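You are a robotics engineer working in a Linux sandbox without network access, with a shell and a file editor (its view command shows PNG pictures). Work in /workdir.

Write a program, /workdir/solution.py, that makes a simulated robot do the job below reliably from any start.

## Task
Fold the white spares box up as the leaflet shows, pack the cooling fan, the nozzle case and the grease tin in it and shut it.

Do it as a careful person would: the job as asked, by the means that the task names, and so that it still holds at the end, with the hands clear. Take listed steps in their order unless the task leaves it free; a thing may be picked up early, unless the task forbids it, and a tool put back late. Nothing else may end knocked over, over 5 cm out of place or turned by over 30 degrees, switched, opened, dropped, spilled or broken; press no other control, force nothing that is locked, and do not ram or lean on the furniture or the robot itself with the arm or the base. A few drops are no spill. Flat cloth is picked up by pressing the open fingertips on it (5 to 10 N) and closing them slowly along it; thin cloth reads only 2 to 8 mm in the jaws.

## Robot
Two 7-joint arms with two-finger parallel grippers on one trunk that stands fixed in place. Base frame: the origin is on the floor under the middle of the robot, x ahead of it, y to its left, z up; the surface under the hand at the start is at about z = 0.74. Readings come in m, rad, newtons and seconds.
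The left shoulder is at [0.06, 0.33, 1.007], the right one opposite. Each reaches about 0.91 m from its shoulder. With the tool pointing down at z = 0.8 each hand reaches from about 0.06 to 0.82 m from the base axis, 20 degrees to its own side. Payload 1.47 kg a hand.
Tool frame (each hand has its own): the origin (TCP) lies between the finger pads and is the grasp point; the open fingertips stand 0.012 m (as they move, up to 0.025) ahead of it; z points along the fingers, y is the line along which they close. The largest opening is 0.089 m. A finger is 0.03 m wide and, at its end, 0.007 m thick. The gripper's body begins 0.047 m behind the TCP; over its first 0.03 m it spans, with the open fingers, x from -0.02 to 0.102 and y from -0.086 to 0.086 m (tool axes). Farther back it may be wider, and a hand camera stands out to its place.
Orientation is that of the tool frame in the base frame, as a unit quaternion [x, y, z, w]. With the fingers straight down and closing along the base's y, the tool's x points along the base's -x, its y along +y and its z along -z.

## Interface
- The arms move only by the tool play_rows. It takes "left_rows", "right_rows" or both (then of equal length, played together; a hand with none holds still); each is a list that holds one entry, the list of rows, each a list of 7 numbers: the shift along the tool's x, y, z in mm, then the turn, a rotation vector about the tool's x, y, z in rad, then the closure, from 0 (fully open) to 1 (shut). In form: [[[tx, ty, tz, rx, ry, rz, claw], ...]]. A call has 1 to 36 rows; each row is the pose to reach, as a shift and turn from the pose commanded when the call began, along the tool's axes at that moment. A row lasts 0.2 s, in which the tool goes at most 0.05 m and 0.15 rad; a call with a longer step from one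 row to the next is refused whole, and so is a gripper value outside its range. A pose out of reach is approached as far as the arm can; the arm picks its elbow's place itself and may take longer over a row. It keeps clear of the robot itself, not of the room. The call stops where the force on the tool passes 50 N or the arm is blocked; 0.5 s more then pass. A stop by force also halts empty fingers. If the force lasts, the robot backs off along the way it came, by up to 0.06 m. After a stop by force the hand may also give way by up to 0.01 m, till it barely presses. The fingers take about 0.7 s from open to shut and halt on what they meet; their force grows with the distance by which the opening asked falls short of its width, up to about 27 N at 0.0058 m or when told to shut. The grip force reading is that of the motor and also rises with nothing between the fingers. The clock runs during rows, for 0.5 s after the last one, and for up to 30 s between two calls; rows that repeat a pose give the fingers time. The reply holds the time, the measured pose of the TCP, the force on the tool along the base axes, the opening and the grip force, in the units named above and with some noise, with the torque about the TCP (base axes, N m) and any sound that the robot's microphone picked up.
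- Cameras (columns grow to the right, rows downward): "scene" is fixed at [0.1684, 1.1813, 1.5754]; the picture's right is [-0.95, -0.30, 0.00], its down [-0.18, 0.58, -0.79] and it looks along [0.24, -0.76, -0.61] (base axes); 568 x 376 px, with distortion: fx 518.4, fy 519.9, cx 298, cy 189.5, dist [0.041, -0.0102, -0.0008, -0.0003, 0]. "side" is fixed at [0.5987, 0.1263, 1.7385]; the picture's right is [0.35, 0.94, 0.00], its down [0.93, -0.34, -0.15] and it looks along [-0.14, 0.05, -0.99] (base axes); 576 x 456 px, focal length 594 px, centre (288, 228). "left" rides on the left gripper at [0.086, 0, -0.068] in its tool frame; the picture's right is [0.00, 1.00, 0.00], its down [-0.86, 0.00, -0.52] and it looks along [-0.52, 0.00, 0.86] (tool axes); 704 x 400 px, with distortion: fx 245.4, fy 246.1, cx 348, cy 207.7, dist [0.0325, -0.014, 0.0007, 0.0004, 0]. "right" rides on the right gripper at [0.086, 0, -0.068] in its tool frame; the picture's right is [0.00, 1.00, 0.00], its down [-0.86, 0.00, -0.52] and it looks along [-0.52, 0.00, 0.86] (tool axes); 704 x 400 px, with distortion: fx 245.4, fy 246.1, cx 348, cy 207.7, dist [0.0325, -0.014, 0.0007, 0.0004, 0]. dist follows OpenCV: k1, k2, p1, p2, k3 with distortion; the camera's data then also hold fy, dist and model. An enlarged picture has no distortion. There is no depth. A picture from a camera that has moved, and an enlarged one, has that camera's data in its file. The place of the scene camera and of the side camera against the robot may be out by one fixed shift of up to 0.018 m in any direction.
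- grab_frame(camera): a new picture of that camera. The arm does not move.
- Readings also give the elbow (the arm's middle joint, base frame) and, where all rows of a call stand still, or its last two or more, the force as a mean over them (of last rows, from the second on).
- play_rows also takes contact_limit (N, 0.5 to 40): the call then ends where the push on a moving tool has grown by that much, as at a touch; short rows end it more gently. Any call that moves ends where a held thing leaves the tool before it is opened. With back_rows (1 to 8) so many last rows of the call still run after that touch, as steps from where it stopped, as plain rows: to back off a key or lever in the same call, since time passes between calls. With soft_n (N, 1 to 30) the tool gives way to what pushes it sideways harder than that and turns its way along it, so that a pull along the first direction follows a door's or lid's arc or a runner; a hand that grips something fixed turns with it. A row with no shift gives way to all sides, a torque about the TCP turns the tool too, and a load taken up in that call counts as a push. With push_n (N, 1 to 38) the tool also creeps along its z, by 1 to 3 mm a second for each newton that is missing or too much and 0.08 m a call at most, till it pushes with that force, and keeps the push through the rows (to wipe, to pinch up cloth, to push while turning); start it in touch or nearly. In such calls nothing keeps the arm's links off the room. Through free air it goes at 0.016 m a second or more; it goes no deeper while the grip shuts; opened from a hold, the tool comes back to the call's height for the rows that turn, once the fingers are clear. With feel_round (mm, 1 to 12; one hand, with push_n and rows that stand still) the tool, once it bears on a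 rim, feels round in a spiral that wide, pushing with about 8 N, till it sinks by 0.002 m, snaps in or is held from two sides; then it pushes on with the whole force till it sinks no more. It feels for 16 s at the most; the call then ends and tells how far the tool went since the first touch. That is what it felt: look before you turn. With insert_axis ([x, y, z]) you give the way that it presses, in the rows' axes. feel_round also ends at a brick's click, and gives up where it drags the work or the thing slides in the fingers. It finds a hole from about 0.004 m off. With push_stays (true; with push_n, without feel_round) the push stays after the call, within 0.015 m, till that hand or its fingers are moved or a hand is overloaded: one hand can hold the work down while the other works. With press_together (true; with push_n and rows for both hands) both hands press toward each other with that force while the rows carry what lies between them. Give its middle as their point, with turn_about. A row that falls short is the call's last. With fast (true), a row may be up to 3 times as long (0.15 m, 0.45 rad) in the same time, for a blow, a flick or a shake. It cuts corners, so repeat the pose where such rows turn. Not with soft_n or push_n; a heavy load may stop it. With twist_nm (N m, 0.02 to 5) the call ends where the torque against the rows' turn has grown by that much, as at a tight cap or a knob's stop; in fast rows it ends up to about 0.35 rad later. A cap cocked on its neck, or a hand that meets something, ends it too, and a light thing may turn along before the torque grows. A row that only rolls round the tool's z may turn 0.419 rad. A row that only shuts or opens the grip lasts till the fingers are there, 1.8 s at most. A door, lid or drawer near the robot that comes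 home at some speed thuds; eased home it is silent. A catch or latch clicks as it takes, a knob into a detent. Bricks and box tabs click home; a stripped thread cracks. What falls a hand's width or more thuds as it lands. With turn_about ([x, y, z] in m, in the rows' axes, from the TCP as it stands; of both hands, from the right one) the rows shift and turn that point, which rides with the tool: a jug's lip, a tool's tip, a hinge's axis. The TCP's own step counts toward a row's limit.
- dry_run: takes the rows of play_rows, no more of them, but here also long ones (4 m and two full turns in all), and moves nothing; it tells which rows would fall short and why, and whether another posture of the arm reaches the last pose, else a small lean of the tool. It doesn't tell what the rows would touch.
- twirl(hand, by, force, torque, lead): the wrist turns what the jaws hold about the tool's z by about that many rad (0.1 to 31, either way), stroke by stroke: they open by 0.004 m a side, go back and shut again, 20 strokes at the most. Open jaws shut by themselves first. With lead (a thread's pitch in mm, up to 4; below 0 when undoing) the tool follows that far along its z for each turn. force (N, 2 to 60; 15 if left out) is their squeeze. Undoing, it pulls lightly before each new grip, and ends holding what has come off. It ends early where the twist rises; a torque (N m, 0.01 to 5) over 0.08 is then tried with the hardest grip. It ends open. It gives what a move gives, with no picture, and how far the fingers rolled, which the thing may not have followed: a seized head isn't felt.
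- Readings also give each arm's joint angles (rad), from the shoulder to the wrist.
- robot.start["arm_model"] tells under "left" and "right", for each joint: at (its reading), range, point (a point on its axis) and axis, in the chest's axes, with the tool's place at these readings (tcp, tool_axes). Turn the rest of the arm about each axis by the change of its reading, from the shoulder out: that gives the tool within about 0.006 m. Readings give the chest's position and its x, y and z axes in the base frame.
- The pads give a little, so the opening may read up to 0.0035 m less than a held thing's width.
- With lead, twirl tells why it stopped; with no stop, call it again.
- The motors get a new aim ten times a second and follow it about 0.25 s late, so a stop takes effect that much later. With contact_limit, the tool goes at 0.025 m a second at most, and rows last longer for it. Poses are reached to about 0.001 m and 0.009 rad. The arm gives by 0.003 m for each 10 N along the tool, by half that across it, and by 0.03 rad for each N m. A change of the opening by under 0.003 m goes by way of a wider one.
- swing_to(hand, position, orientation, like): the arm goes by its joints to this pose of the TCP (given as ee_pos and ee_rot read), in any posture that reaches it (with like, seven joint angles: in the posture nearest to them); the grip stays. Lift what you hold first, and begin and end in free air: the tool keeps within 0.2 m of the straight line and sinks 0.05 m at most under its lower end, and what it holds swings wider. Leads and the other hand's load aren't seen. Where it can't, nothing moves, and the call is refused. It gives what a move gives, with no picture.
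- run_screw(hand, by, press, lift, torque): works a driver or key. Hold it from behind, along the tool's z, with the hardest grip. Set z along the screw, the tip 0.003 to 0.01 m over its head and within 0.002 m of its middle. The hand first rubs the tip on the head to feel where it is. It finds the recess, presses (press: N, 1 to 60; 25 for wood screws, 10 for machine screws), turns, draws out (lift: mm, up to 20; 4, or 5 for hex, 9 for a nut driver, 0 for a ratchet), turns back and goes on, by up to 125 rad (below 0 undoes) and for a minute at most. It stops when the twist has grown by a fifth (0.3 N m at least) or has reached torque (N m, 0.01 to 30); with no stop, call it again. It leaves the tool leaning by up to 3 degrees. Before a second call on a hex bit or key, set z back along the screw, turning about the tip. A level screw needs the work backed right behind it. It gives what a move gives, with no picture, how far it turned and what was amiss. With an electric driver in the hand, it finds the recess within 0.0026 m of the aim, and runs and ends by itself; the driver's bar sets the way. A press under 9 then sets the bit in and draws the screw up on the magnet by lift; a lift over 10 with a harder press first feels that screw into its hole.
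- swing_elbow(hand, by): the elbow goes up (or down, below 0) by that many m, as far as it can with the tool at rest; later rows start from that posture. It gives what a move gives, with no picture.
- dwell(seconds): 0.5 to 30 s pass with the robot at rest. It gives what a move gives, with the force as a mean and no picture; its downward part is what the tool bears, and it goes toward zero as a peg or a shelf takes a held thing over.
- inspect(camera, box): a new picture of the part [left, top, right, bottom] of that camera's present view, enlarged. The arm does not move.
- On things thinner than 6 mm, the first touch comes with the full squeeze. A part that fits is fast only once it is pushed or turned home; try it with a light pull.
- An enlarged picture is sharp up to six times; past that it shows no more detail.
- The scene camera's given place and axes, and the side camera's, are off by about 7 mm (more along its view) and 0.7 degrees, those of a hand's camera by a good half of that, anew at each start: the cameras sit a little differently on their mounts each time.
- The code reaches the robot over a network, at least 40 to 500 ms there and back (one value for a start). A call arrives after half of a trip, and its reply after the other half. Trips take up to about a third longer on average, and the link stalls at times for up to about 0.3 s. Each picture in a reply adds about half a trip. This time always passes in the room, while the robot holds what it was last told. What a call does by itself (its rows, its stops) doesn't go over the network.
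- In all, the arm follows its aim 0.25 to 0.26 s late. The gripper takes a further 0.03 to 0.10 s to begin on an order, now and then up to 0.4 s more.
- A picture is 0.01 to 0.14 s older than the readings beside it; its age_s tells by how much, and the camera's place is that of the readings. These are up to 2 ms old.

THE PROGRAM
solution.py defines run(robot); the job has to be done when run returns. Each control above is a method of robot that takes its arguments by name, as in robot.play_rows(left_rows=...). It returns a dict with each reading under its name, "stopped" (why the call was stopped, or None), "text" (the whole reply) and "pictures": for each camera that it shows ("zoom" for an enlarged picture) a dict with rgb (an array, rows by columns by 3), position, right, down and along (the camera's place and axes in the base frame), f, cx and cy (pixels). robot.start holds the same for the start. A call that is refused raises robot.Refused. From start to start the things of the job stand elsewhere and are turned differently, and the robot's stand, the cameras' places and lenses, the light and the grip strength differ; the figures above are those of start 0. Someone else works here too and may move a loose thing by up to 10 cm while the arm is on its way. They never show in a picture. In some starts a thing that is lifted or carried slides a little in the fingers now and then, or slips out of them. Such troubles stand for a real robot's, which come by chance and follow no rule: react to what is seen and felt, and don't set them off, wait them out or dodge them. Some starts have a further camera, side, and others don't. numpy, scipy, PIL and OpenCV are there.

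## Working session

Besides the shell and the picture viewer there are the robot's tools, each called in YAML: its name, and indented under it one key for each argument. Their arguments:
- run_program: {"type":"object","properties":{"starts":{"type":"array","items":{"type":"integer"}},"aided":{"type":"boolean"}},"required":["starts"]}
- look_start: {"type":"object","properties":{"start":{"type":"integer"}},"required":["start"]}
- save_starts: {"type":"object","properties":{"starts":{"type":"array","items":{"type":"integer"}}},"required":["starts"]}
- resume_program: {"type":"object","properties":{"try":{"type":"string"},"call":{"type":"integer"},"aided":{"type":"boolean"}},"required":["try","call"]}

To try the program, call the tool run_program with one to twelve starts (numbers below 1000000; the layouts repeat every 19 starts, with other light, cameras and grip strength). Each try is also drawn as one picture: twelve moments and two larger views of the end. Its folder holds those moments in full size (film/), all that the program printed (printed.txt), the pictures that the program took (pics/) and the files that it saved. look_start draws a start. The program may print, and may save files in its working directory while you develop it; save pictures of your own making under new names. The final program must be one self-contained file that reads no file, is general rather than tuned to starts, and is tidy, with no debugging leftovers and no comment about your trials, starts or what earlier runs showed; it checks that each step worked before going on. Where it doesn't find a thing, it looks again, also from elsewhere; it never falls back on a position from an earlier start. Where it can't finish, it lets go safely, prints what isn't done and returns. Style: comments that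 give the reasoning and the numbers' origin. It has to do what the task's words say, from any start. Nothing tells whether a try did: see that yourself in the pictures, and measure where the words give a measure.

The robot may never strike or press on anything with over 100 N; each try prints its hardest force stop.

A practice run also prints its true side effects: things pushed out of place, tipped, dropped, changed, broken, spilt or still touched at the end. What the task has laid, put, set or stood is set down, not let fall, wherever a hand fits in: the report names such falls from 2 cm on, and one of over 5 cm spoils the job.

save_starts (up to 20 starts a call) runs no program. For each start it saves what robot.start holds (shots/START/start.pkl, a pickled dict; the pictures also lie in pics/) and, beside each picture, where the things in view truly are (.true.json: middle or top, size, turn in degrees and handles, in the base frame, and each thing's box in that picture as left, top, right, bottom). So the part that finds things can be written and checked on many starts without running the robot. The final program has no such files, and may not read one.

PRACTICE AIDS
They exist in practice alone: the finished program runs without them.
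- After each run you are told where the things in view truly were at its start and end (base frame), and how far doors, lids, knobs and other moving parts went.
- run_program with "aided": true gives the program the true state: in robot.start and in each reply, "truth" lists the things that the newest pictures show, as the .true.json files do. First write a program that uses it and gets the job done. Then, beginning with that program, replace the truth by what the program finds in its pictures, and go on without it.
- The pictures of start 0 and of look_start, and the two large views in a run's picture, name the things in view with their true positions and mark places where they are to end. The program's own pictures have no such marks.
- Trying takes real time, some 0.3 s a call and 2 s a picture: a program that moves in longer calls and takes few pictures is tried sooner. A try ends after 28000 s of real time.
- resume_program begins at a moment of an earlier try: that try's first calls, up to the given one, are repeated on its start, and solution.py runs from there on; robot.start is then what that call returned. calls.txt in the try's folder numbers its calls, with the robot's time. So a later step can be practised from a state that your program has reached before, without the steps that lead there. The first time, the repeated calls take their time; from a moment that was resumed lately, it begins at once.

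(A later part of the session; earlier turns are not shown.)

run_program:
  starts: [1012,1013,1014,1015,1016,1017,1018,1019,1020]
  aided: false

```text
start 1012: the program ran to its end; ended at 1090 s after 338 calls; force stops 0; side effects: none; picture: runs/066_start1012/film.png
truly, at the start (base frame, m): white spares box middle [0.569, -0.021, 0.741], turned -1.0 degrees; cooling fan middle [0.386, -0.23, 0.75], turned 165.0 degrees; white spares box inside top [0.569, -0.019, 0.743], turned -1.0 degrees; nozzle case middle [0.691, -0.26, 0.75], turned 52.0 degrees; grease tin middle [0.457, -0.285, 0.75], turned 176.0 degrees; white spares box left back ear middle [0.455, 0.087, 0.741], turned to 0.0 degrees (shut 90.0, open 0.0); white spares box left front ear middle [0.451, -0.126, 0.741], turned to -0.0 degrees (shut 90.0, open 0.0); white spares box left lid wing middle [0.467, 0.192, 0.741], turned to 0.0 degrees (shut 90.0, open 0.0); white spares box left side middle [0.453, -0.018, 0.741], turned to 0.0 degrees (shut 90.0, open 0.0); white spares box back wall middle [0.571, 0.086, 0.741], turned to -0.0 degrees (shut 90.0, open 0.0); white spares box lid middle [0.572, 0.187, 0.741], turned to 0.0 degrees (shut 90.0, open 0.0); white spares box inner wall middle [0.566, -0.182, 0.741], turned to 0.0 degrees (shut 90.0, open 0.0); white spares box wall top middle [0.566, -0.155, 0.741], turned to -0.0 degrees (shut 90.0, open 0.0); white spares box lid flap middle [0.574, 0.283, 0.741], turned to 0.0 degrees (shut 90.0, open 0.0); white spares box front wall middle [0.567, -0.127, 0.741], turned to -0.0 degrees (shut 90.0, open 0.0); white spares box right back ear middle [0.687, 0.083, 0.741], turned to 0.0 degrees (shut 90.0, open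 0.0)
truly, at the end (base frame, m): white spares box middle [0.533, 0.025, 0.741], turned -1.0 degrees; cooling fan middle [0.573, -0.003, 0.753], turned -91.0 degrees; white spares box inside top [0.533, 0.027, 0.743], turned -1.0 degrees; nozzle case middle [0.495, 0.023, 0.753], turned 90.0 degrees; grease tin middle [0.574, 0.053, 0.753], turned -95.0 degrees
truly, parts that move: white spares box left back ear turns from 90 (shut) to 0 (open) degrees: 0 at the start, -33.8 to 161.7 on the way, 90.4 at the end; white spares box left front ear turns from 90 (shut) to 0 (open) degrees: -0 at the start, -33.9 to 166.8 on the way, 89.6 at the end; white spares box left lid wing turns from 90 (shut) to 0 (open) degrees: 0 at the start, 0 to 161.2 on the way, 96.5 at the end; white spares box left side turns from 90 (shut) to 0 (open) degrees: 0 at the start, 0 to 148 on the way, 89.2 at the end; white spares box back wall turns from 90 (shut) to 0 (open) degrees: -0 at the start, -0.2 to 90.7 on the way, 87.4 at the end; white spares box lid turns from 90 (shut) to 0 (open) degrees: 0 at the start, -0.3 to 91.3 on the way, 91.3 at the end; white spares box inner wall turns from 90 (shut) to 0 (open) degrees: 0 at the start, 0 to 108.9 on the way, 90.5 at the end; white spares box wall top turns from 90 (shut) to 0 (open) degrees: -0 at the start, -0 to 96.8 on the way, 88.7 at the end
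The box is folded, packed and shut.

start 1013: the program ran to its end; ended at 1042 s after 366 calls; force stops 0; side effects: none; picture: runs/066_start1013/film.png
truly, at the start (base frame, m): white spares box middle [0.409, 0.208, 0.741], turned 7.0 degrees; cooling fan middle [0.272, -0.102, 0.75], turned 169.0 degrees; white spares box inside top [0.409, 0.21, 0.743], turned 7.0 degrees; nozzle case middle [0.393, -0.054, 0.75], turned 1.0 degrees; grease tin middle [0.56, -0.118, 0.75], turned 163.0 degrees; white spares box back wall middle [0.396, 0.314, 0.741], turned to -0.0 degrees (shut 90.0, open 0.0); white spares box right back ear middle [0.511, 0.328, 0.741], turned to 0.0 degrees (shut 90.0, open 0.0); white spares box lid middle [0.383, 0.414, 0.741], turned to 0.0 degrees (shut 90.0, open 0.0); white spares box right lid wing middle [0.488, 0.43, 0.741], turned to 0.0 degrees (shut 90.0, open 0.0); white spares box right side middle [0.525, 0.223, 0.741], turned to 0.0 degrees (shut 90.0, open 0.0); white spares box left back ear middle [0.281, 0.299, 0.741], turned to 0.0 degrees (shut 90.0, open 0.0); white spares box left lid wing middle [0.278, 0.404, 0.741], turned to 0.0 degrees (shut 90.0, open 0.0); white spares box left side middle [0.294, 0.194, 0.741], turned to 0.0 degrees (shut 90.0, open 0.0); white spares box lid flap middle [0.371, 0.51, 0.741], turned to 0.0 degrees (shut 90.0, open 0.0); white spares box inner wall middle [0.429, 0.048, 0.741], turned to 0.0 degrees (shut 90.0, open 0.0); white spares box front wall middle [0.423, 0.103, 0.741], turned to -0.0 degrees (shut 90.0, open 0.0)
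truly, at the end (base frame, m): white spares box middle [0.443, 0.12, 0.741], turned -4.0 degrees; cooling fan middle [0.481, 0.089, 0.753], turned 177.0 degrees; white spares box inside top [0.443, 0.122, 0.743], turned -4.0 degrees; nozzle case middle [0.403, 0.122, 0.753], turned 87.0 degrees; grease tin middle [0.485, 0.151, 0.753], turned -165.0 degrees; white spares box left back ear middle [0.385, 0.203, 0.766], turned to 89.5 degrees (shut 90.0, open 0.0); white spares box back wall middle [0.449, 0.203, 0.766], turned to 87.4 degrees (shut 90.0, open 0.0)
truly, parts that move: white spares box back wall turns from 90 (shut) to 0 (open) degrees: -0 at the start, -2 to 90.7 on the way, 87.4 at the end; white spares box right back ear turns from 90 (shut) to 0 (open) degrees: 0 at the start, -27.9 to 161.2 on the way, 89.4 at the end; white spares box lid turns from 90 (shut) to 0 (open) degrees: 0 at the start, -0.3 to 91.4 on the way, 91.4 at the end; white spares box right lid wing turns from 90 (shut) to 0 (open) degrees: 0 at the start, 0 to 163.2 on the way, 97.2 at the end; white spares box right side turns from 90 (shut) to 0 (open) degrees: 0 at the start, 0 to 146.5 on the way, 89.2 at the end; white spares box left back ear turns from 90 (shut) to 0 (open) degrees: 0 at the start, -45.6 to 162.3 on the way, 89.5 at the end; white spares box left lid wing turns from 90 (shut) to 0 (open) degrees: 0 at the start, 0 to 162.7 on the way, 97.2 at the end; white spares box left side turns from 90 (shut) to 0 (open) degrees: 0 at the start, 0 to 150.7 on the way, 90.5 at the end
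Trying again, as the grease tin is not between the fingers.
The box is folded, packed and shut.

start 1014: the program ran to its end; ended at 950 s after 330 calls; force stops 0; side effects: none; picture: runs/066_start1014/film.png
truly, at the start (base frame, m): white spares box middle [0.358, 0.106, 0.741], turned -19.0 degrees; cooling fan middle [0.328, -0.163, 0.75], turned -169.0 degrees; white spares box inside top [0.359, 0.108, 0.743], turned -19.0 degrees; nozzle case middle [0.463, -0.193, 0.75], turned -66.0 degrees; grease tin middle [0.553, -0.102, 0.75], turned 126.0 degrees; leaflet middle [0.732, 0.179, 0.873], turned -104.0 degrees; white spares box right back ear middle [0.503, 0.167, 0.741], turned to 0.0 degrees (shut 90.0, open 0.0); white spares box right lid wing middle [0.528, 0.269, 0.741], turned to 0.0 degrees (shut 90.0, open 0.0); white spares box lid middle [0.427, 0.302, 0.741], turned to 0.0 degrees (shut 90.0, open 0.0); white spares box back wall middle [0.394, 0.206, 0.741], turned to -0.0 degrees (shut 90.0, open 0.0); white spares box right side middle [0.468, 0.067, 0.741], turned to 0.0 degrees (shut 90.0, open 0.0); white spares box right front ear middle [0.432, -0.034, 0.741], turned to -0.0 degrees (shut 90.0, open 0.0); white spares box lid flap middle [0.46, 0.393, 0.741], turned to 0.0 degrees (shut 90.0, open 0.0); white spares box inner wall middle [0.304, -0.046, 0.741], turned to 0.0 degrees (shut 90.0, open 0.0); white spares box left lid wing middle [0.329, 0.34, 0.741], turned to 0.0 degrees (shut 90.0, open 0.0); white spares box wall top middle [0.314, -0.02, 0.741], turned to -0.0 degrees (shut 90.0, open 0.0)
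truly, at the end (base frame, m): white spares box middle [0.395, 0.09, 0.741], turned -14.0 degrees; cooling fan middle [0.428, 0.056, 0.753], turned -103.0 degrees; white spares box inside top [0.396, 0.092, 0.743], turned -14.0 degrees; nozzle case middle [0.356, 0.098, 0.753], turned 76.0 degrees; grease tin middle [0.441, 0.112, 0.753], turned -174.0 degrees; white spares box left back ear middle [0.352, 0.181, 0.766], turned to 90.5 degrees (shut 90.0, open 0.0)
truly, parts that move: white spares box right back ear turns from 90 (shut) to 0 (open) degrees: 0 at the start, -27.9 to 163.4 on the way, 90.2 at the end; white spares box right lid wing turns from 90 (shut) to 0 (open) degrees: 0 at the start, 0 to 166.4 on the way, 99.6 at the end; white spares box lid turns from 90 (shut) to 0 (open) degrees: 0 at the start, -0.3 to 91.7 on the way, 91.7 at the end; white spares box back wall turns from 90 (shut) to 0 (open) degrees: -0 at the start, -0.1 to 90.8 on the way, 87.5 at the end; white spares box right side turns from 90 (shut) to 0 (open) degrees: 0 at the start, 0 to 146.5 on the way, 89.2 at the end; white spares box right front ear turns from 90 (shut) to 0 (open) degrees: -0 at the start, -27.9 to 166.6 on the way, 89.6 at the end; white spares box lid flap turns from 90 (shut) to 0 (open) degrees: 0 at the start, 0 to 129.9 on the way, 87.8 at the end; white spares box inner wall turns from 90 (shut) to 0 (open) degrees: 0 at the start, 0 to 109.1 on the way, 89.1 at the end
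The box is folded, packed and shut.

start 1015: the program ran to its end; ended at 951 s after 334 calls; force stops 0; side effects: none; picture: runs/066_start1015/film.png
truly, at the start (base frame, m): white spares box middle [0.446, -0.035, 0.741], turned 3.0 degrees; cooling fan middle [0.356, -0.276, 0.75], turned -43.0 degrees; white spares box inside top [0.446, -0.033, 0.743], turned 3.0 degrees; nozzle case middle [0.448, -0.292, 0.75], turned 125.0 degrees; grease tin middle [0.632, -0.3, 0.75], turned 163.0 degrees; white spares box back wall middle [0.441, 0.071, 0.741], turned to -0.0 degrees (shut 90.0, open 0.0); white spares box left back ear middle [0.326, 0.066, 0.741], turned to 0.0 degrees (shut 90.0, open 0.0); white spares box left side middle [0.33, -0.04, 0.741], turned to 0.0 degrees (shut 90.0, open 0.0); white spares box lid middle [0.437, 0.172, 0.741], turned to 0.0 degrees (shut 90.0, open 0.0); white spares box left lid wing middle [0.331, 0.171, 0.741], turned to 0.0 degrees (shut 90.0, open 0.0); white spares box inner wall middle [0.453, -0.196, 0.741], turned to 0.0 degrees (shut 90.0, open 0.0); white spares box right back ear middle [0.557, 0.076, 0.741], turned to 0.0 degrees (shut 90.0, open 0.0); white spares box wall top middle [0.452, -0.169, 0.741], turned to -0.0 degrees (shut 90.0, open 0.0); white spares box right lid wing middle [0.542, 0.18, 0.741], turned to 0.0 degrees (shut 90.0, open 0.0); white spares box right side middle [0.562, -0.03, 0.741], turned to 0.0 degrees (shut 90.0, open 0.0); white spares box lid flap middle [0.433, 0.269, 0.741], turned to 0.0 degrees (shut 90.0, open 0.0)
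truly, at the end (base frame, m): white spares box middle [0.435, -0.025, 0.741], turned 3.0 degrees; cooling fan middle [0.478, -0.052, 0.753], turned 2.0 degrees; white spares box inside top [0.435, -0.024, 0.743], turned 3.0 degrees; nozzle case middle [0.397, -0.029, 0.753], turned -87.0 degrees; grease tin middle [0.475, 0.009, 0.753], turned -105.0 degrees
truly, parts that move: white spares box back wall turns from 90 (shut) to 0 (open) degrees: -0 at the start, -0.1 to 90.8 on the way, 87.5 at the end; white spares box left back ear turns from 90 (shut) to 0 (open) degrees: 0 at the start, -45.2 to 163.8 on the way, 91.2 at the end; white spares box left side turns from 90 (shut) to 0 (open) degrees: 0 at the start, 0 to 150.8 on the way, 90.4 at the end; white spares box lid turns from 90 (shut) to 0 (open) degrees: 0 at the start, -0.3 to 92.5 on the way, 92.5 at the end; white spares box left lid wing turns from 90 (shut) to 0 (open) degrees: 0 at the start, 0 to 158.9 on the way, 95 at the end; white spares box inner wall turns from 90 (shut) to 0 (open) degrees: 0 at the start, 0 to 109.3 on the way, 89.4 at the end; white spares box right back ear turns from 90 (shut) to 0 (open) degrees: 0 at the start, -25.2 to 164 on the way, 90.3 at the end; white spares box wall top turns from 90 (shut) to 0 (open) degrees: -0 at the start, -0 to 98.5 on the way, 89.8 at the end
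The box is folded, packed and shut.

start 1016: the program ran to its end; ended at 967 s after 341 calls; force stops 0; side effects: none; picture: runs/066_start1016/film.png
truly, at the start (base frame, m): white spares box middle [0.387, 0.178, 0.741], turned -4.0 degrees; cooling fan middle [0.332, -0.143, 0.75], turned -160.0 degrees; white spares box inside top [0.387, 0.18, 0.743], turned -4.0 degrees; nozzle case middle [0.448, -0.122, 0.75], turned 93.0 degrees; grease tin middle [0.523, -0.042, 0.75], turned 57.0 degrees; white spares box right back ear middle [0.511, 0.275, 0.741], turned to 0.0 degrees (shut 90.0, open 0.0); white spares box back wall middle [0.395, 0.284, 0.741], turned to -0.0 degrees (shut 90.0, open 0.0); white spares box right lid wing middle [0.508, 0.38, 0.741], turned to 0.0 degrees (shut 90.0, open 0.0); white spares box lid middle [0.402, 0.385, 0.741], turned to 0.0 degrees (shut 90.0, open 0.0); white spares box right side middle [0.503, 0.17, 0.741], turned to 0.0 degrees (shut 90.0, open 0.0); white spares box left back ear middle [0.279, 0.292, 0.741], turned to 0.0 degrees (shut 90.0, open 0.0); white spares box lid flap middle [0.409, 0.481, 0.741], turned to 0.0 degrees (shut 90.0, open 0.0); white spares box left lid wing middle [0.297, 0.396, 0.741], turned to 0.0 degrees (shut 90.0, open 0.0); leaflet middle [0.737, 0.184, 0.873], turned -86.0 degrees; white spares box inner wall middle [0.375, 0.017, 0.741], turned to 0.0 degrees (shut 90.0, open 0.0); white spares box right front ear middle [0.495, 0.063, 0.741], turned to -0.0 degrees (shut 90.0, open 0.0)
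truly, at the end (base frame, m): white spares box middle [0.411, 0.152, 0.741], turned -8.0 degrees; cooling fan middle [0.447, 0.115, 0.753], turned -98.0 degrees; white spares box inside top [0.411, 0.154, 0.743], turned -8.0 degrees; nozzle case middle [0.372, 0.157, 0.753], turned 82.0 degrees; grease tin middle [0.457, 0.175, 0.753], turned 109.0 degrees; white spares box left back ear middle [0.358, 0.235, 0.766], turned to 96.2 degrees (shut 90.0, open 0.0); white spares box back wall middle [0.422, 0.234, 0.766], turned to 88.1 degrees (shut 90.0, open 0.0); white spares box left lid wing middle [0.328, 0.166, 0.774], turned to 98.1 degrees (shut 90.0, open 0.0); white spares box lid middle [0.412, 0.158, 0.793], turned to 90.1 degrees (shut 90.0, open 0.0); white spares box right back ear middle [0.485, 0.218, 0.766], turned to 95.6 degrees (shut 90.0, open 0.0); white spares box left side middle [0.32, 0.164, 0.766], turned to 89.8 degrees (shut 90.0, open 0.0)
truly, parts that move: white spares box right back ear turns from 90 (shut) to 0 (open) degrees: 0 at the start, -22.5 to 168.9 on the way, 95.6 at the end; white spares box back wall turns from 90 (shut) to 0 (open) degrees: -0 at the start, -0.1 to 90.8 on the way, 88.1 at the end; white spares box right lid wing turns from 90 (shut) to 0 (open) degrees: 0 at the start, 0 to 165.6 on the way, 99.2 at the end; white spares box lid turns from 90 (shut) to 0 (open) degrees: 0 at the start, -0.3 to 90.1 on the way, 90.1 at the end; white spares box right side turns from 90 (shut) to 0 (open) degrees: 0 at the start, 0 to 144.2 on the way, 89.1 at the end; white spares box left back ear turns from 90 (shut) to 0 (open) degrees: 0 at the start, -38.5 to 162.2 on the way, 96.2 at the end; white spares box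 lid flap turns from 90 (shut) to 0 (open) degrees: 0 at the start, 0 to 133.7 on the way, 89.4 at the end; white spares box left lid wing turns from 90 (shut) to 0 (open) degrees: 0 at the start, 0 to 163.7 on the way, 98.1 at the end
Trying from elsewhere, as swing_to was refused: it found no way there; nothing moved.
Trying from elsewhere, as swing_to was refused: it found no way there; nothing moved.
The box is folded, packed and shut.

start 1017: the program ran to its end; ended at 955 s after 341 calls; force stops 0; side effects: none; picture: runs/066_start1017/film.png
truly, at the start (base frame, m): white spares box middle [0.481, 0.195, 0.741], turned -12.0 degrees; cooling fan middle [0.365, -0.034, 0.75], turned 98.0 degrees; white spares box inside top [0.481, 0.197, 0.743], turned -12.0 degrees; nozzle case middle [0.603, -0.111, 0.75], turned 0.0 degrees; grease tin middle [0.499, -0.091, 0.75], turned 90.0 degrees; white spares box inner wall middle [0.448, 0.037, 0.741], turned to 0.0 degrees (shut 90.0, open 0.0); white spares box left side middle [0.367, 0.219, 0.741], turned to 0.0 degrees (shut 90.0, open 0.0); white spares box wall top middle [0.453, 0.064, 0.741], turned to -0.0 degrees (shut 90.0, open 0.0); white spares box left back ear middle [0.389, 0.323, 0.741], turned to 0.0 degrees (shut 90.0, open 0.0); white spares box back wall middle [0.502, 0.299, 0.741], turned to -0.0 degrees (shut 90.0, open 0.0); white spares box front wall middle [0.459, 0.091, 0.741], turned to -0.0 degrees (shut 90.0, open 0.0); white spares box left front ear middle [0.345, 0.114, 0.741], turned to -0.0 degrees (shut 90.0, open 0.0); white spares box right front ear middle [0.572, 0.067, 0.741], turned to -0.0 degrees (shut 90.0, open 0.0); white spares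 box left lid wing middle [0.42, 0.423, 0.741], turned to 0.0 degrees (shut 90.0, open 0.0); white spares box right side middle [0.594, 0.172, 0.741], turned to 0.0 degrees (shut 90.0, open 0.0); white spares box lid middle [0.523, 0.398, 0.741], turned to 0.0 degrees (shut 90.0, open 0.0)
truly, at the end (base frame, m): white spares box middle [0.456, 0.131, 0.741], turned -7.0 degrees; cooling fan middle [0.492, 0.101, 0.753], turned 175.0 degrees; white spares box inside top [0.457, 0.133, 0.743], turned -7.0 degrees; nozzle case middle [0.416, 0.137, 0.753], turned 84.0 degrees; grease tin middle [0.501, 0.159, 0.753], turned 143.0 degrees; white spares box left back ear middle [0.402, 0.216, 0.766], turned to 90.6 degrees (shut 90.0, open 0.0); white spares box back wall middle [0.466, 0.213, 0.766], turned to 87.5 degrees (shut 90.0, open 0.0)
truly, parts that move: white spares box inner wall turns from 90 (shut) to 0 (open) degrees: 0 at the start, 0 to 110 on the way, 89.8 at the end; white spares box left side turns from 90 (shut) to 0 (open) degrees: 0 at the start, 0 to 150.4 on the way, 90.3 at the end; white spares box wall top turns from 90 (shut) to 0 (open) degrees: -0 at the start, -0 to 98.7 on the way, 89.3 at the end; white spares box left back ear turns from 90 (shut) to 0 (open) degrees: 0 at the start, -44 to 165.1 on the way, 90.6 at the end; white spares box back wall turns from 90 (shut) to 0 (open) degrees: -0 at the start, -1.3 to 90.8 on the way, 87.5 at the end; white spares box front wall turns from 90 (shut) to 0 (open) degrees: -0 at the start, -0 to 91 on the way, 89.4 at the end; white spares box left front ear turns from 90 (shut) to 0 (open) degrees: -0 at the start, -44.1 to 165.3 on the way, 89.6 at the end; white spares box right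 front ear turns from 90 (shut) to 0 (open) degrees: -0 at the start, -25.9 to 166.9 on the way, 89.6 at the end
The box is folded, packed and shut.

start 1018: the program ran to its end; ended at 1024 s after 335 calls; force stops 0; side effects: none; picture: runs/066_start1018/film.png
truly, at the start (base frame, m): white spares box middle [0.421, 0.008, 0.741], turned 1.0 degrees; cooling fan middle [0.449, -0.218, 0.75], turned 128.0 degrees; white spares box inside top [0.421, 0.01, 0.743], turned 1.0 degrees; nozzle case middle [0.314, -0.221, 0.75], turned -115.0 degrees; grease tin middle [0.62, -0.157, 0.75], turned -40.0 degrees; white spares box back wall middle [0.42, 0.114, 0.741], turned to -0.0 degrees (shut 90.0, open 0.0); white spares box right side middle [0.538, 0.009, 0.741], turned to 0.0 degrees (shut 90.0, open 0.0); white spares box right back ear middle [0.536, 0.115, 0.741], turned to 0.0 degrees (shut 90.0, open 0.0); white spares box front wall middle [0.423, -0.098, 0.741], turned to -0.0 degrees (shut 90.0, open 0.0); white spares box left side middle [0.305, 0.007, 0.741], turned to 0.0 degrees (shut 90.0, open 0.0); white spares box lid middle [0.419, 0.215, 0.741], turned to 0.0 degrees (shut 90.0, open 0.0); white spares box left back ear middle [0.304, 0.113, 0.741], turned to 0.0 degrees (shut 90.0, open 0.0); leaflet middle [0.703, 0.144, 0.873], turned -89.0 degrees; white spares box right front ear middle [0.539, -0.098, 0.741], turned to -0.0 degrees (shut 90.0, open 0.0); white spares box right lid wing middle [0.525, 0.22, 0.741], turned to 0.0 degrees (shut 90.0, open 0.0); white spares box wall top middle [0.423, -0.126, 0.741], turned to -0.0 degrees (shut 90.0, open 0.0)
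truly, at the end (base frame, m): white spares box middle [0.41, 0.026, 0.741], turned -3.0 degrees; cooling fan middle [0.448, -0.004, 0.753], turned 177.0 degrees; white spares box inside top [0.41, 0.028, 0.743], turned -3.0 degrees; nozzle case middle [0.37, 0.025, 0.753], turned -93.0 degrees; grease tin middle [0.45, 0.053, 0.753], turned 36.0 degrees
truly, parts that move: white spares box back wall turns from 90 (shut) to 0 (open) degrees: -0 at the start, -0.1 to 90.7 on the way, 87.4 at the end; white spares box right side turns from 90 (shut) to 0 (open) degrees: 0 at the start, 0 to 146.5 on the way, 89.2 at the end; white spares box right back ear turns from 90 (shut) to 0 (open) degrees: 0 at the start, -27.9 to 163 on the way, 89.4 at the end; white spares box front wall turns from 90 (shut) to 0 (open) degrees: -0 at the start, -0 to 91 on the way, 89.4 at the end; white spares box left side turns from 90 (shut) to 0 (open) degrees: 0 at the start, 0 to 147.7 on the way, 89.2 at the end; white spares box lid turns from 90 (shut) to 0 (open) degrees: 0 at the start, -0.3 to 91.7 on the way, 91.7 at the end; white spares box left back ear turns from 90 (shut) to 0 (open) degrees: 0 at the start, -32.4 to 162.3 on the way, 89.4 at the end; white spares box right front ear turns from 90 (shut) to 0 (open) degrees: -0 at the start, -27.9 to 165.1 on the way, 89.6 at the end
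The box is folded, packed and shut.

start 1019: the program ran to its end; ended at 1001 s after 351 calls; force stops 0; side effects: none; picture: runs/066_start1019/film.png
truly, at the start (base frame, m): white spares box middle [0.482, 0.215, 0.741], turned 0.0 degrees; cooling fan middle [0.286, -0.171, 0.75], turned 4.0 degrees; white spares box inside top [0.482, 0.217, 0.743], turned 0.0 degrees; nozzle case middle [0.312, -0.089, 0.75], turned 168.0 degrees; grease tin middle [0.527, -0.128, 0.75], turned 173.0 degrees; white spares box right back ear middle [0.599, 0.32, 0.741], turned to 0.0 degrees (shut 90.0, open 0.0); white spares box back wall middle [0.483, 0.322, 0.741], turned to -0.0 degrees (shut 90.0, open 0.0); white spares box right lid wing middle [0.589, 0.425, 0.741], turned to 0.0 degrees (shut 90.0, open 0.0); white spares box right side middle [0.598, 0.215, 0.741], turned to 0.0 degrees (shut 90.0, open 0.0); white spares box lid middle [0.483, 0.423, 0.741], turned to 0.0 degrees (shut 90.0, open 0.0); white spares box left back ear middle [0.367, 0.322, 0.741], turned to 0.0 degrees (shut 90.0, open 0.0); leaflet middle [0.765, 0.178, 0.873], turned -88.0 degrees; white spares box left lid wing middle [0.378, 0.427, 0.741], turned to 0.0 degrees (shut 90.0, open 0.0); white spares box lid flap middle [0.484, 0.519, 0.741], turned to 0.0 degrees (shut 90.0, open 0.0); white spares box left side middle [0.366, 0.216, 0.741], turned to 0.0 degrees (shut 90.0, open 0.0); white spares box right front ear middle [0.597, 0.107, 0.741], turned to -0.0 degrees (shut 90.0, open 0.0)
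truly, at the end (base frame, m): white spares box middle [0.463, 0.137, 0.741], turned -1.0 degrees; cooling fan middle [0.503, 0.109, 0.753], turned 89.0 degrees; white spares box inside top [0.463, 0.139, 0.743], turned -1.0 degrees; nozzle case middle [0.424, 0.136, 0.753], turned -91.0 degrees; grease tin middle [0.505, 0.17, 0.753], turned -128.0 degrees; white spares box left back ear middle [0.401, 0.217, 0.766], turned to 89.6 degrees (shut 90.0, open 0.0); white spares box back wall middle [0.465, 0.22, 0.766], turned to 87.3 degrees (shut 90.0, open 0.0)
truly, parts that move: white spares box right back ear turns from 90 (shut) to 0 (open) degrees: 0 at the start, -25.6 to 163.7 on the way, 89.4 at the end; white spares box back wall turns from 90 (shut) to 0 (open) degrees: -0 at the start, -0.1 to 90.8 on the way, 87.3 at the end; white spares box right lid wing turns from 90 (shut) to 0 (open) degrees: 0 at the start, 0 to 167.6 on the way, 100.3 at the end; white spares box right side turns from 90 (shut) to 0 (open) degrees: 0 at the start, 0 to 145.3 on the way, 89.2 at the end; white spares box lid turns from 90 (shut) to 0 (open) degrees: 0 at the start, -0.3 to 90.8 on the way, 90.8 at the end; white spares box left back ear turns from 90 (shut) to 0 (open) degrees: 0 at the start, -38.7 to 164.4 on the way, 89.6 at the end; white spares box left lid wing turns from 90 (shut) to 0 (open) degrees: 0 at the start, 0 to 163.6 on the way, 97.8 at the end; white spares box lid flap turns from 90 (shut) to 0 (open) degrees: 0 at the start, 0 to 133.6 on the way, 88.5 at the end
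Trying again, as the nozzle case slipped out of the fingers.
The box is folded, packed and shut.

start 1020: the program ran to its end; ended at 1111 s after 410 calls; force stops 1, the hardest at 50 N; side effects: none; picture: runs/066_start1020/film.png
truly, at the start (base frame, m): white spares box middle [0.37, 0.273, 0.741], turned -36.0 degrees; cooling fan middle [0.278, -0.05, 0.75], turned -24.0 degrees; white spares box inside top [0.371, 0.274, 0.743], turned -36.0 degrees; nozzle case middle [0.529, -0.1, 0.75], turned 139.0 degrees; grease tin middle [0.415, -0.004, 0.75], turned 0.0 degrees; white spares box lid middle [0.491, 0.441, 0.741], turned to 0.0 degrees (shut 90.0, open 0.0); white spares box back wall middle [0.432, 0.359, 0.741], turned to -0.0 degrees (shut 90.0, open 0.0); white spares box right lid wing middle [0.579, 0.382, 0.741], turned to 0.0 degrees (shut 90.0, open 0.0); white spares box right back ear middle [0.526, 0.291, 0.741], turned to 0.0 degrees (shut 90.0, open 0.0); white spares box lid flap middle [0.548, 0.519, 0.741], turned to 0.0 degrees (shut 90.0, open 0.0); white spares box left lid wing middle [0.407, 0.505, 0.741], turned to 0.0 degrees (shut 90.0, open 0.0); white spares box left back ear middle [0.338, 0.426, 0.741], turned to 0.0 degrees (shut 90.0, open 0.0); white spares box right side middle [0.465, 0.205, 0.741], turned to 0.0 degrees (shut 90.0, open 0.0); leaflet middle [0.742, 0.233, 0.873], turned -95.0 degrees; white spares box right front ear middle [0.402, 0.118, 0.741], turned to -0.0 degrees (shut 90.0, open 0.0); white spares box left side middle [0.276, 0.341, 0.741], turned to 0.0 degrees (shut 90.0, open 0.0)
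truly, at the end (base frame, m): white spares box middle [0.436, 0.167, 0.741], turned -9.0 degrees; cooling fan middle [0.472, 0.13, 0.753], turned -10.0 degrees; white spares box inside top [0.436, 0.169, 0.743], turned -9.0 degrees; nozzle case middle [0.398, 0.171, 0.753], turned -100.0 degrees; grease tin middle [0.484, 0.193, 0.753], turned 37.0 degrees; white spares box left back ear middle [0.386, 0.254, 0.766], turned to 92.3 degrees (shut 90.0, open 0.0); white spares box back wall middle [0.45, 0.248, 0.766], turned to 87.6 degrees (shut 90.0, open 0.0); white spares box left lid wing middle [0.353, 0.184, 0.773], turned to 97.9 degrees (shut 90.0, open 0.0); white spares box left side middle [0.346, 0.182, 0.766], turned to 90.3 degrees (shut 90.0, open 0.0); white spares box lid middle [0.437, 0.174, 0.791], turned to 91.7 degrees (shut 90.0, open 0.0); white spares box right back ear middle [0.512, 0.233, 0.766], turned to 91.7 degrees (shut 90.0, open 0.0)
truly, parts that move: white spares box lid turns from 90 (shut) to 0 (open) degrees: 0 at the start, -0.3 to 91.7 on the way, 91.7 at the end; white spares box back wall turns from 90 (shut) to 0 (open) degrees: -0 at the start, -2 to 90.7 on the way, 87.6 at the end; white spares box right lid wing turns from 90 (shut) to 0 (open) degrees: 0 at the start, 0 to 168.3 on the way, 100.9 at the end; white spares box right back ear turns from 90 (shut) to 0 (open) degrees: 0 at the start, -23 to 163.7 on the way, 91.7 at the end; white spares box lid flap turns from 90 (shut) to 0 (open) degrees: 0 at the start, 0 to 131.6 on the way, 87.9 at the end; white spares box left lid wing turns from 90 (shut) to 0 (open) degrees: 0 at the start, 0 to 163.4 on the way, 97.9 at the end; white spares box left back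 ear turns from 90 (shut) to 0 (open) degrees: 0 at the start, -42.5 to 160.2 on the way, 92.3 at the end; white spares box right side turns from 90 (shut) to 0 (open) degrees: 0 at the start, 0 to 144.3 on the way, 89.2 at the end
Trying again more lightly, as the right hand was stopped in row 4 (right hand): the force on the tool passed its limit at 50 N (the readings are from after the stop); the commanded pose is now the measured one.
The box is folded, packed and shut.
```

```bash
cd /workdir && cmp solution.py old/final_065.py && cmp solution.py runs/066_start1020/solution.py && python - <<'EOF'
import cv2,glob,numpy as np
ims=[]
for d in sorted(glob.glob('runs/06[56]_*'),key=lambda d:d[-4:]):
    im=cv2.imread(sorted(glob.glob(d+'/pics/*right.png'))[-1])[20:300,192:512].copy()
    cv2.putText(im,d[-4:],(4,18),0,0.6,(0,0,255),2);ims.append(im)
ims.append(ims[0]*0)
cv2.imwrite('v/a.png',np.vstack([np.hstack(ims[i:i+5]) for i in range(0,20,5)]))
EOF
cat runs/06[56]_*/printed.txt | cut -c1-80 | sort | uniq -c; grep -n -i "limit\|stopped" runs/066_start1020/calls.txt | head -5 | cut -c1-200
```

```text
     19 The box is folded, packed and shut.
      1 Trying again more lightly, as the right hand was stopped in row 4 (right hand): 
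      1 Trying again, as the edge slipped off the finger.
      1 Trying again, as the grease tin is not between the fingers.
      2 Trying again, as the grease tin slipped out of the fingers.
      2 Trying again, as the nozzle case slipped out of the fingers.
      6 Trying from elsewhere, as swing_to was refused: it found no way there; nothing m
```

View /workdir/v/a.png

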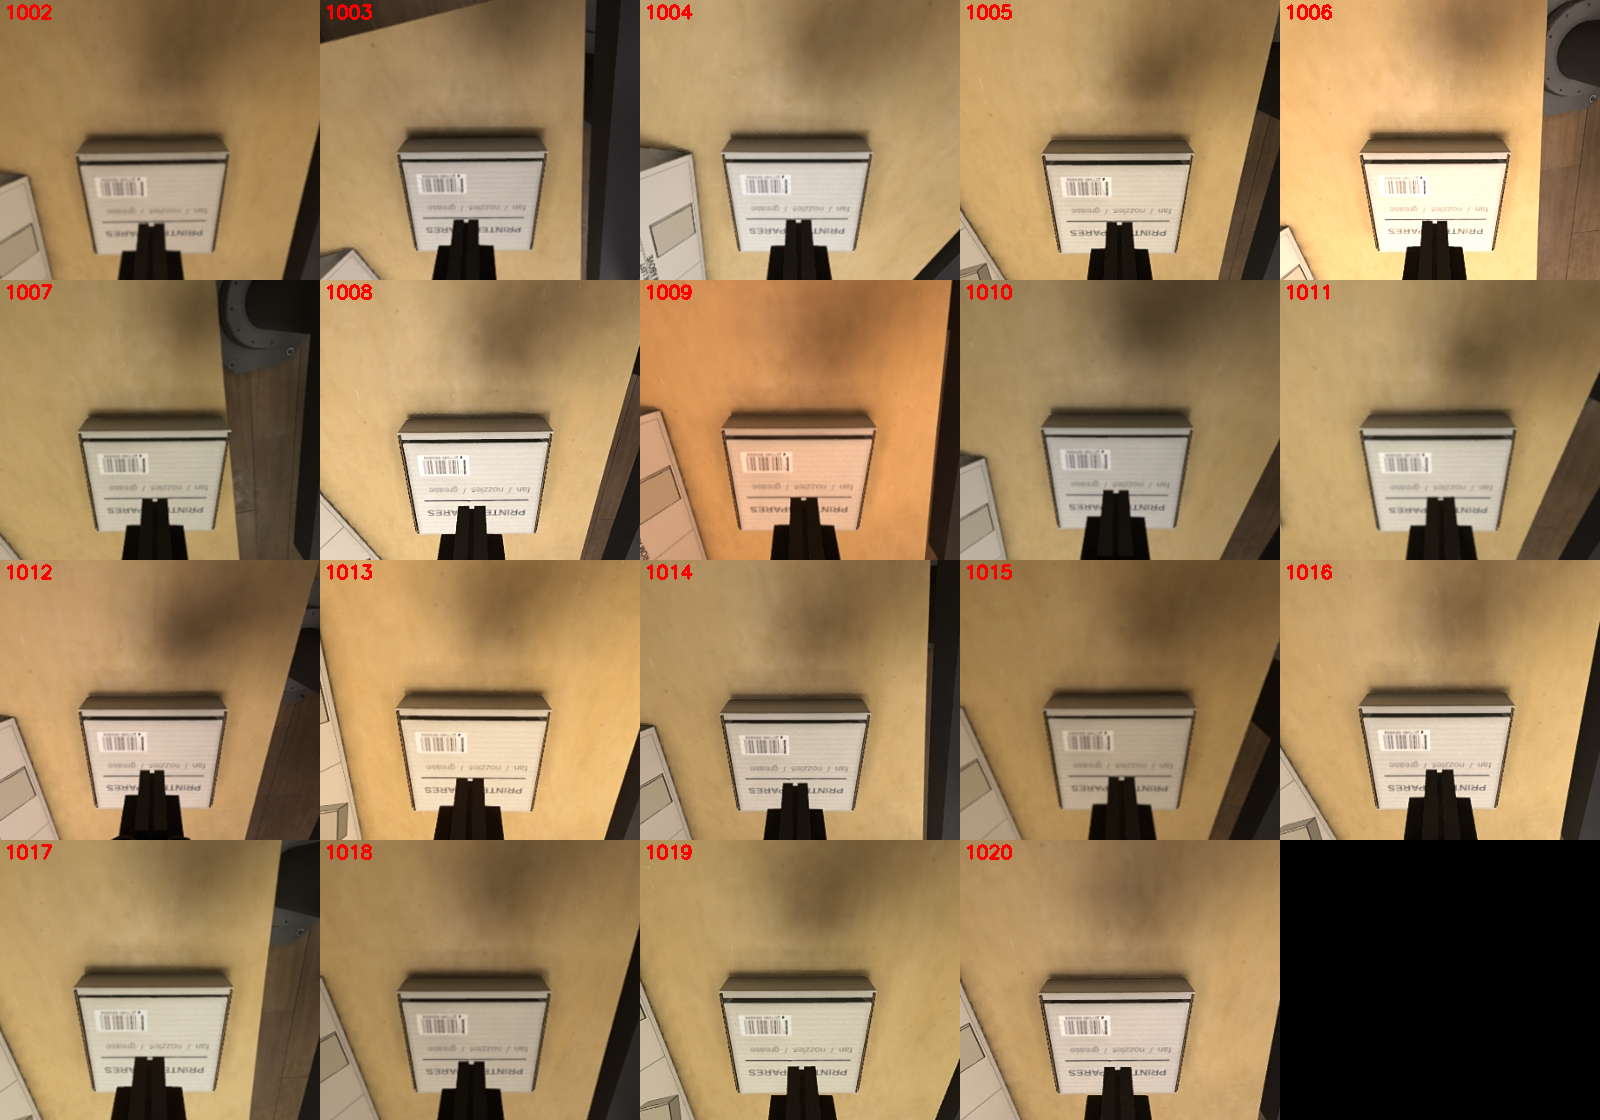

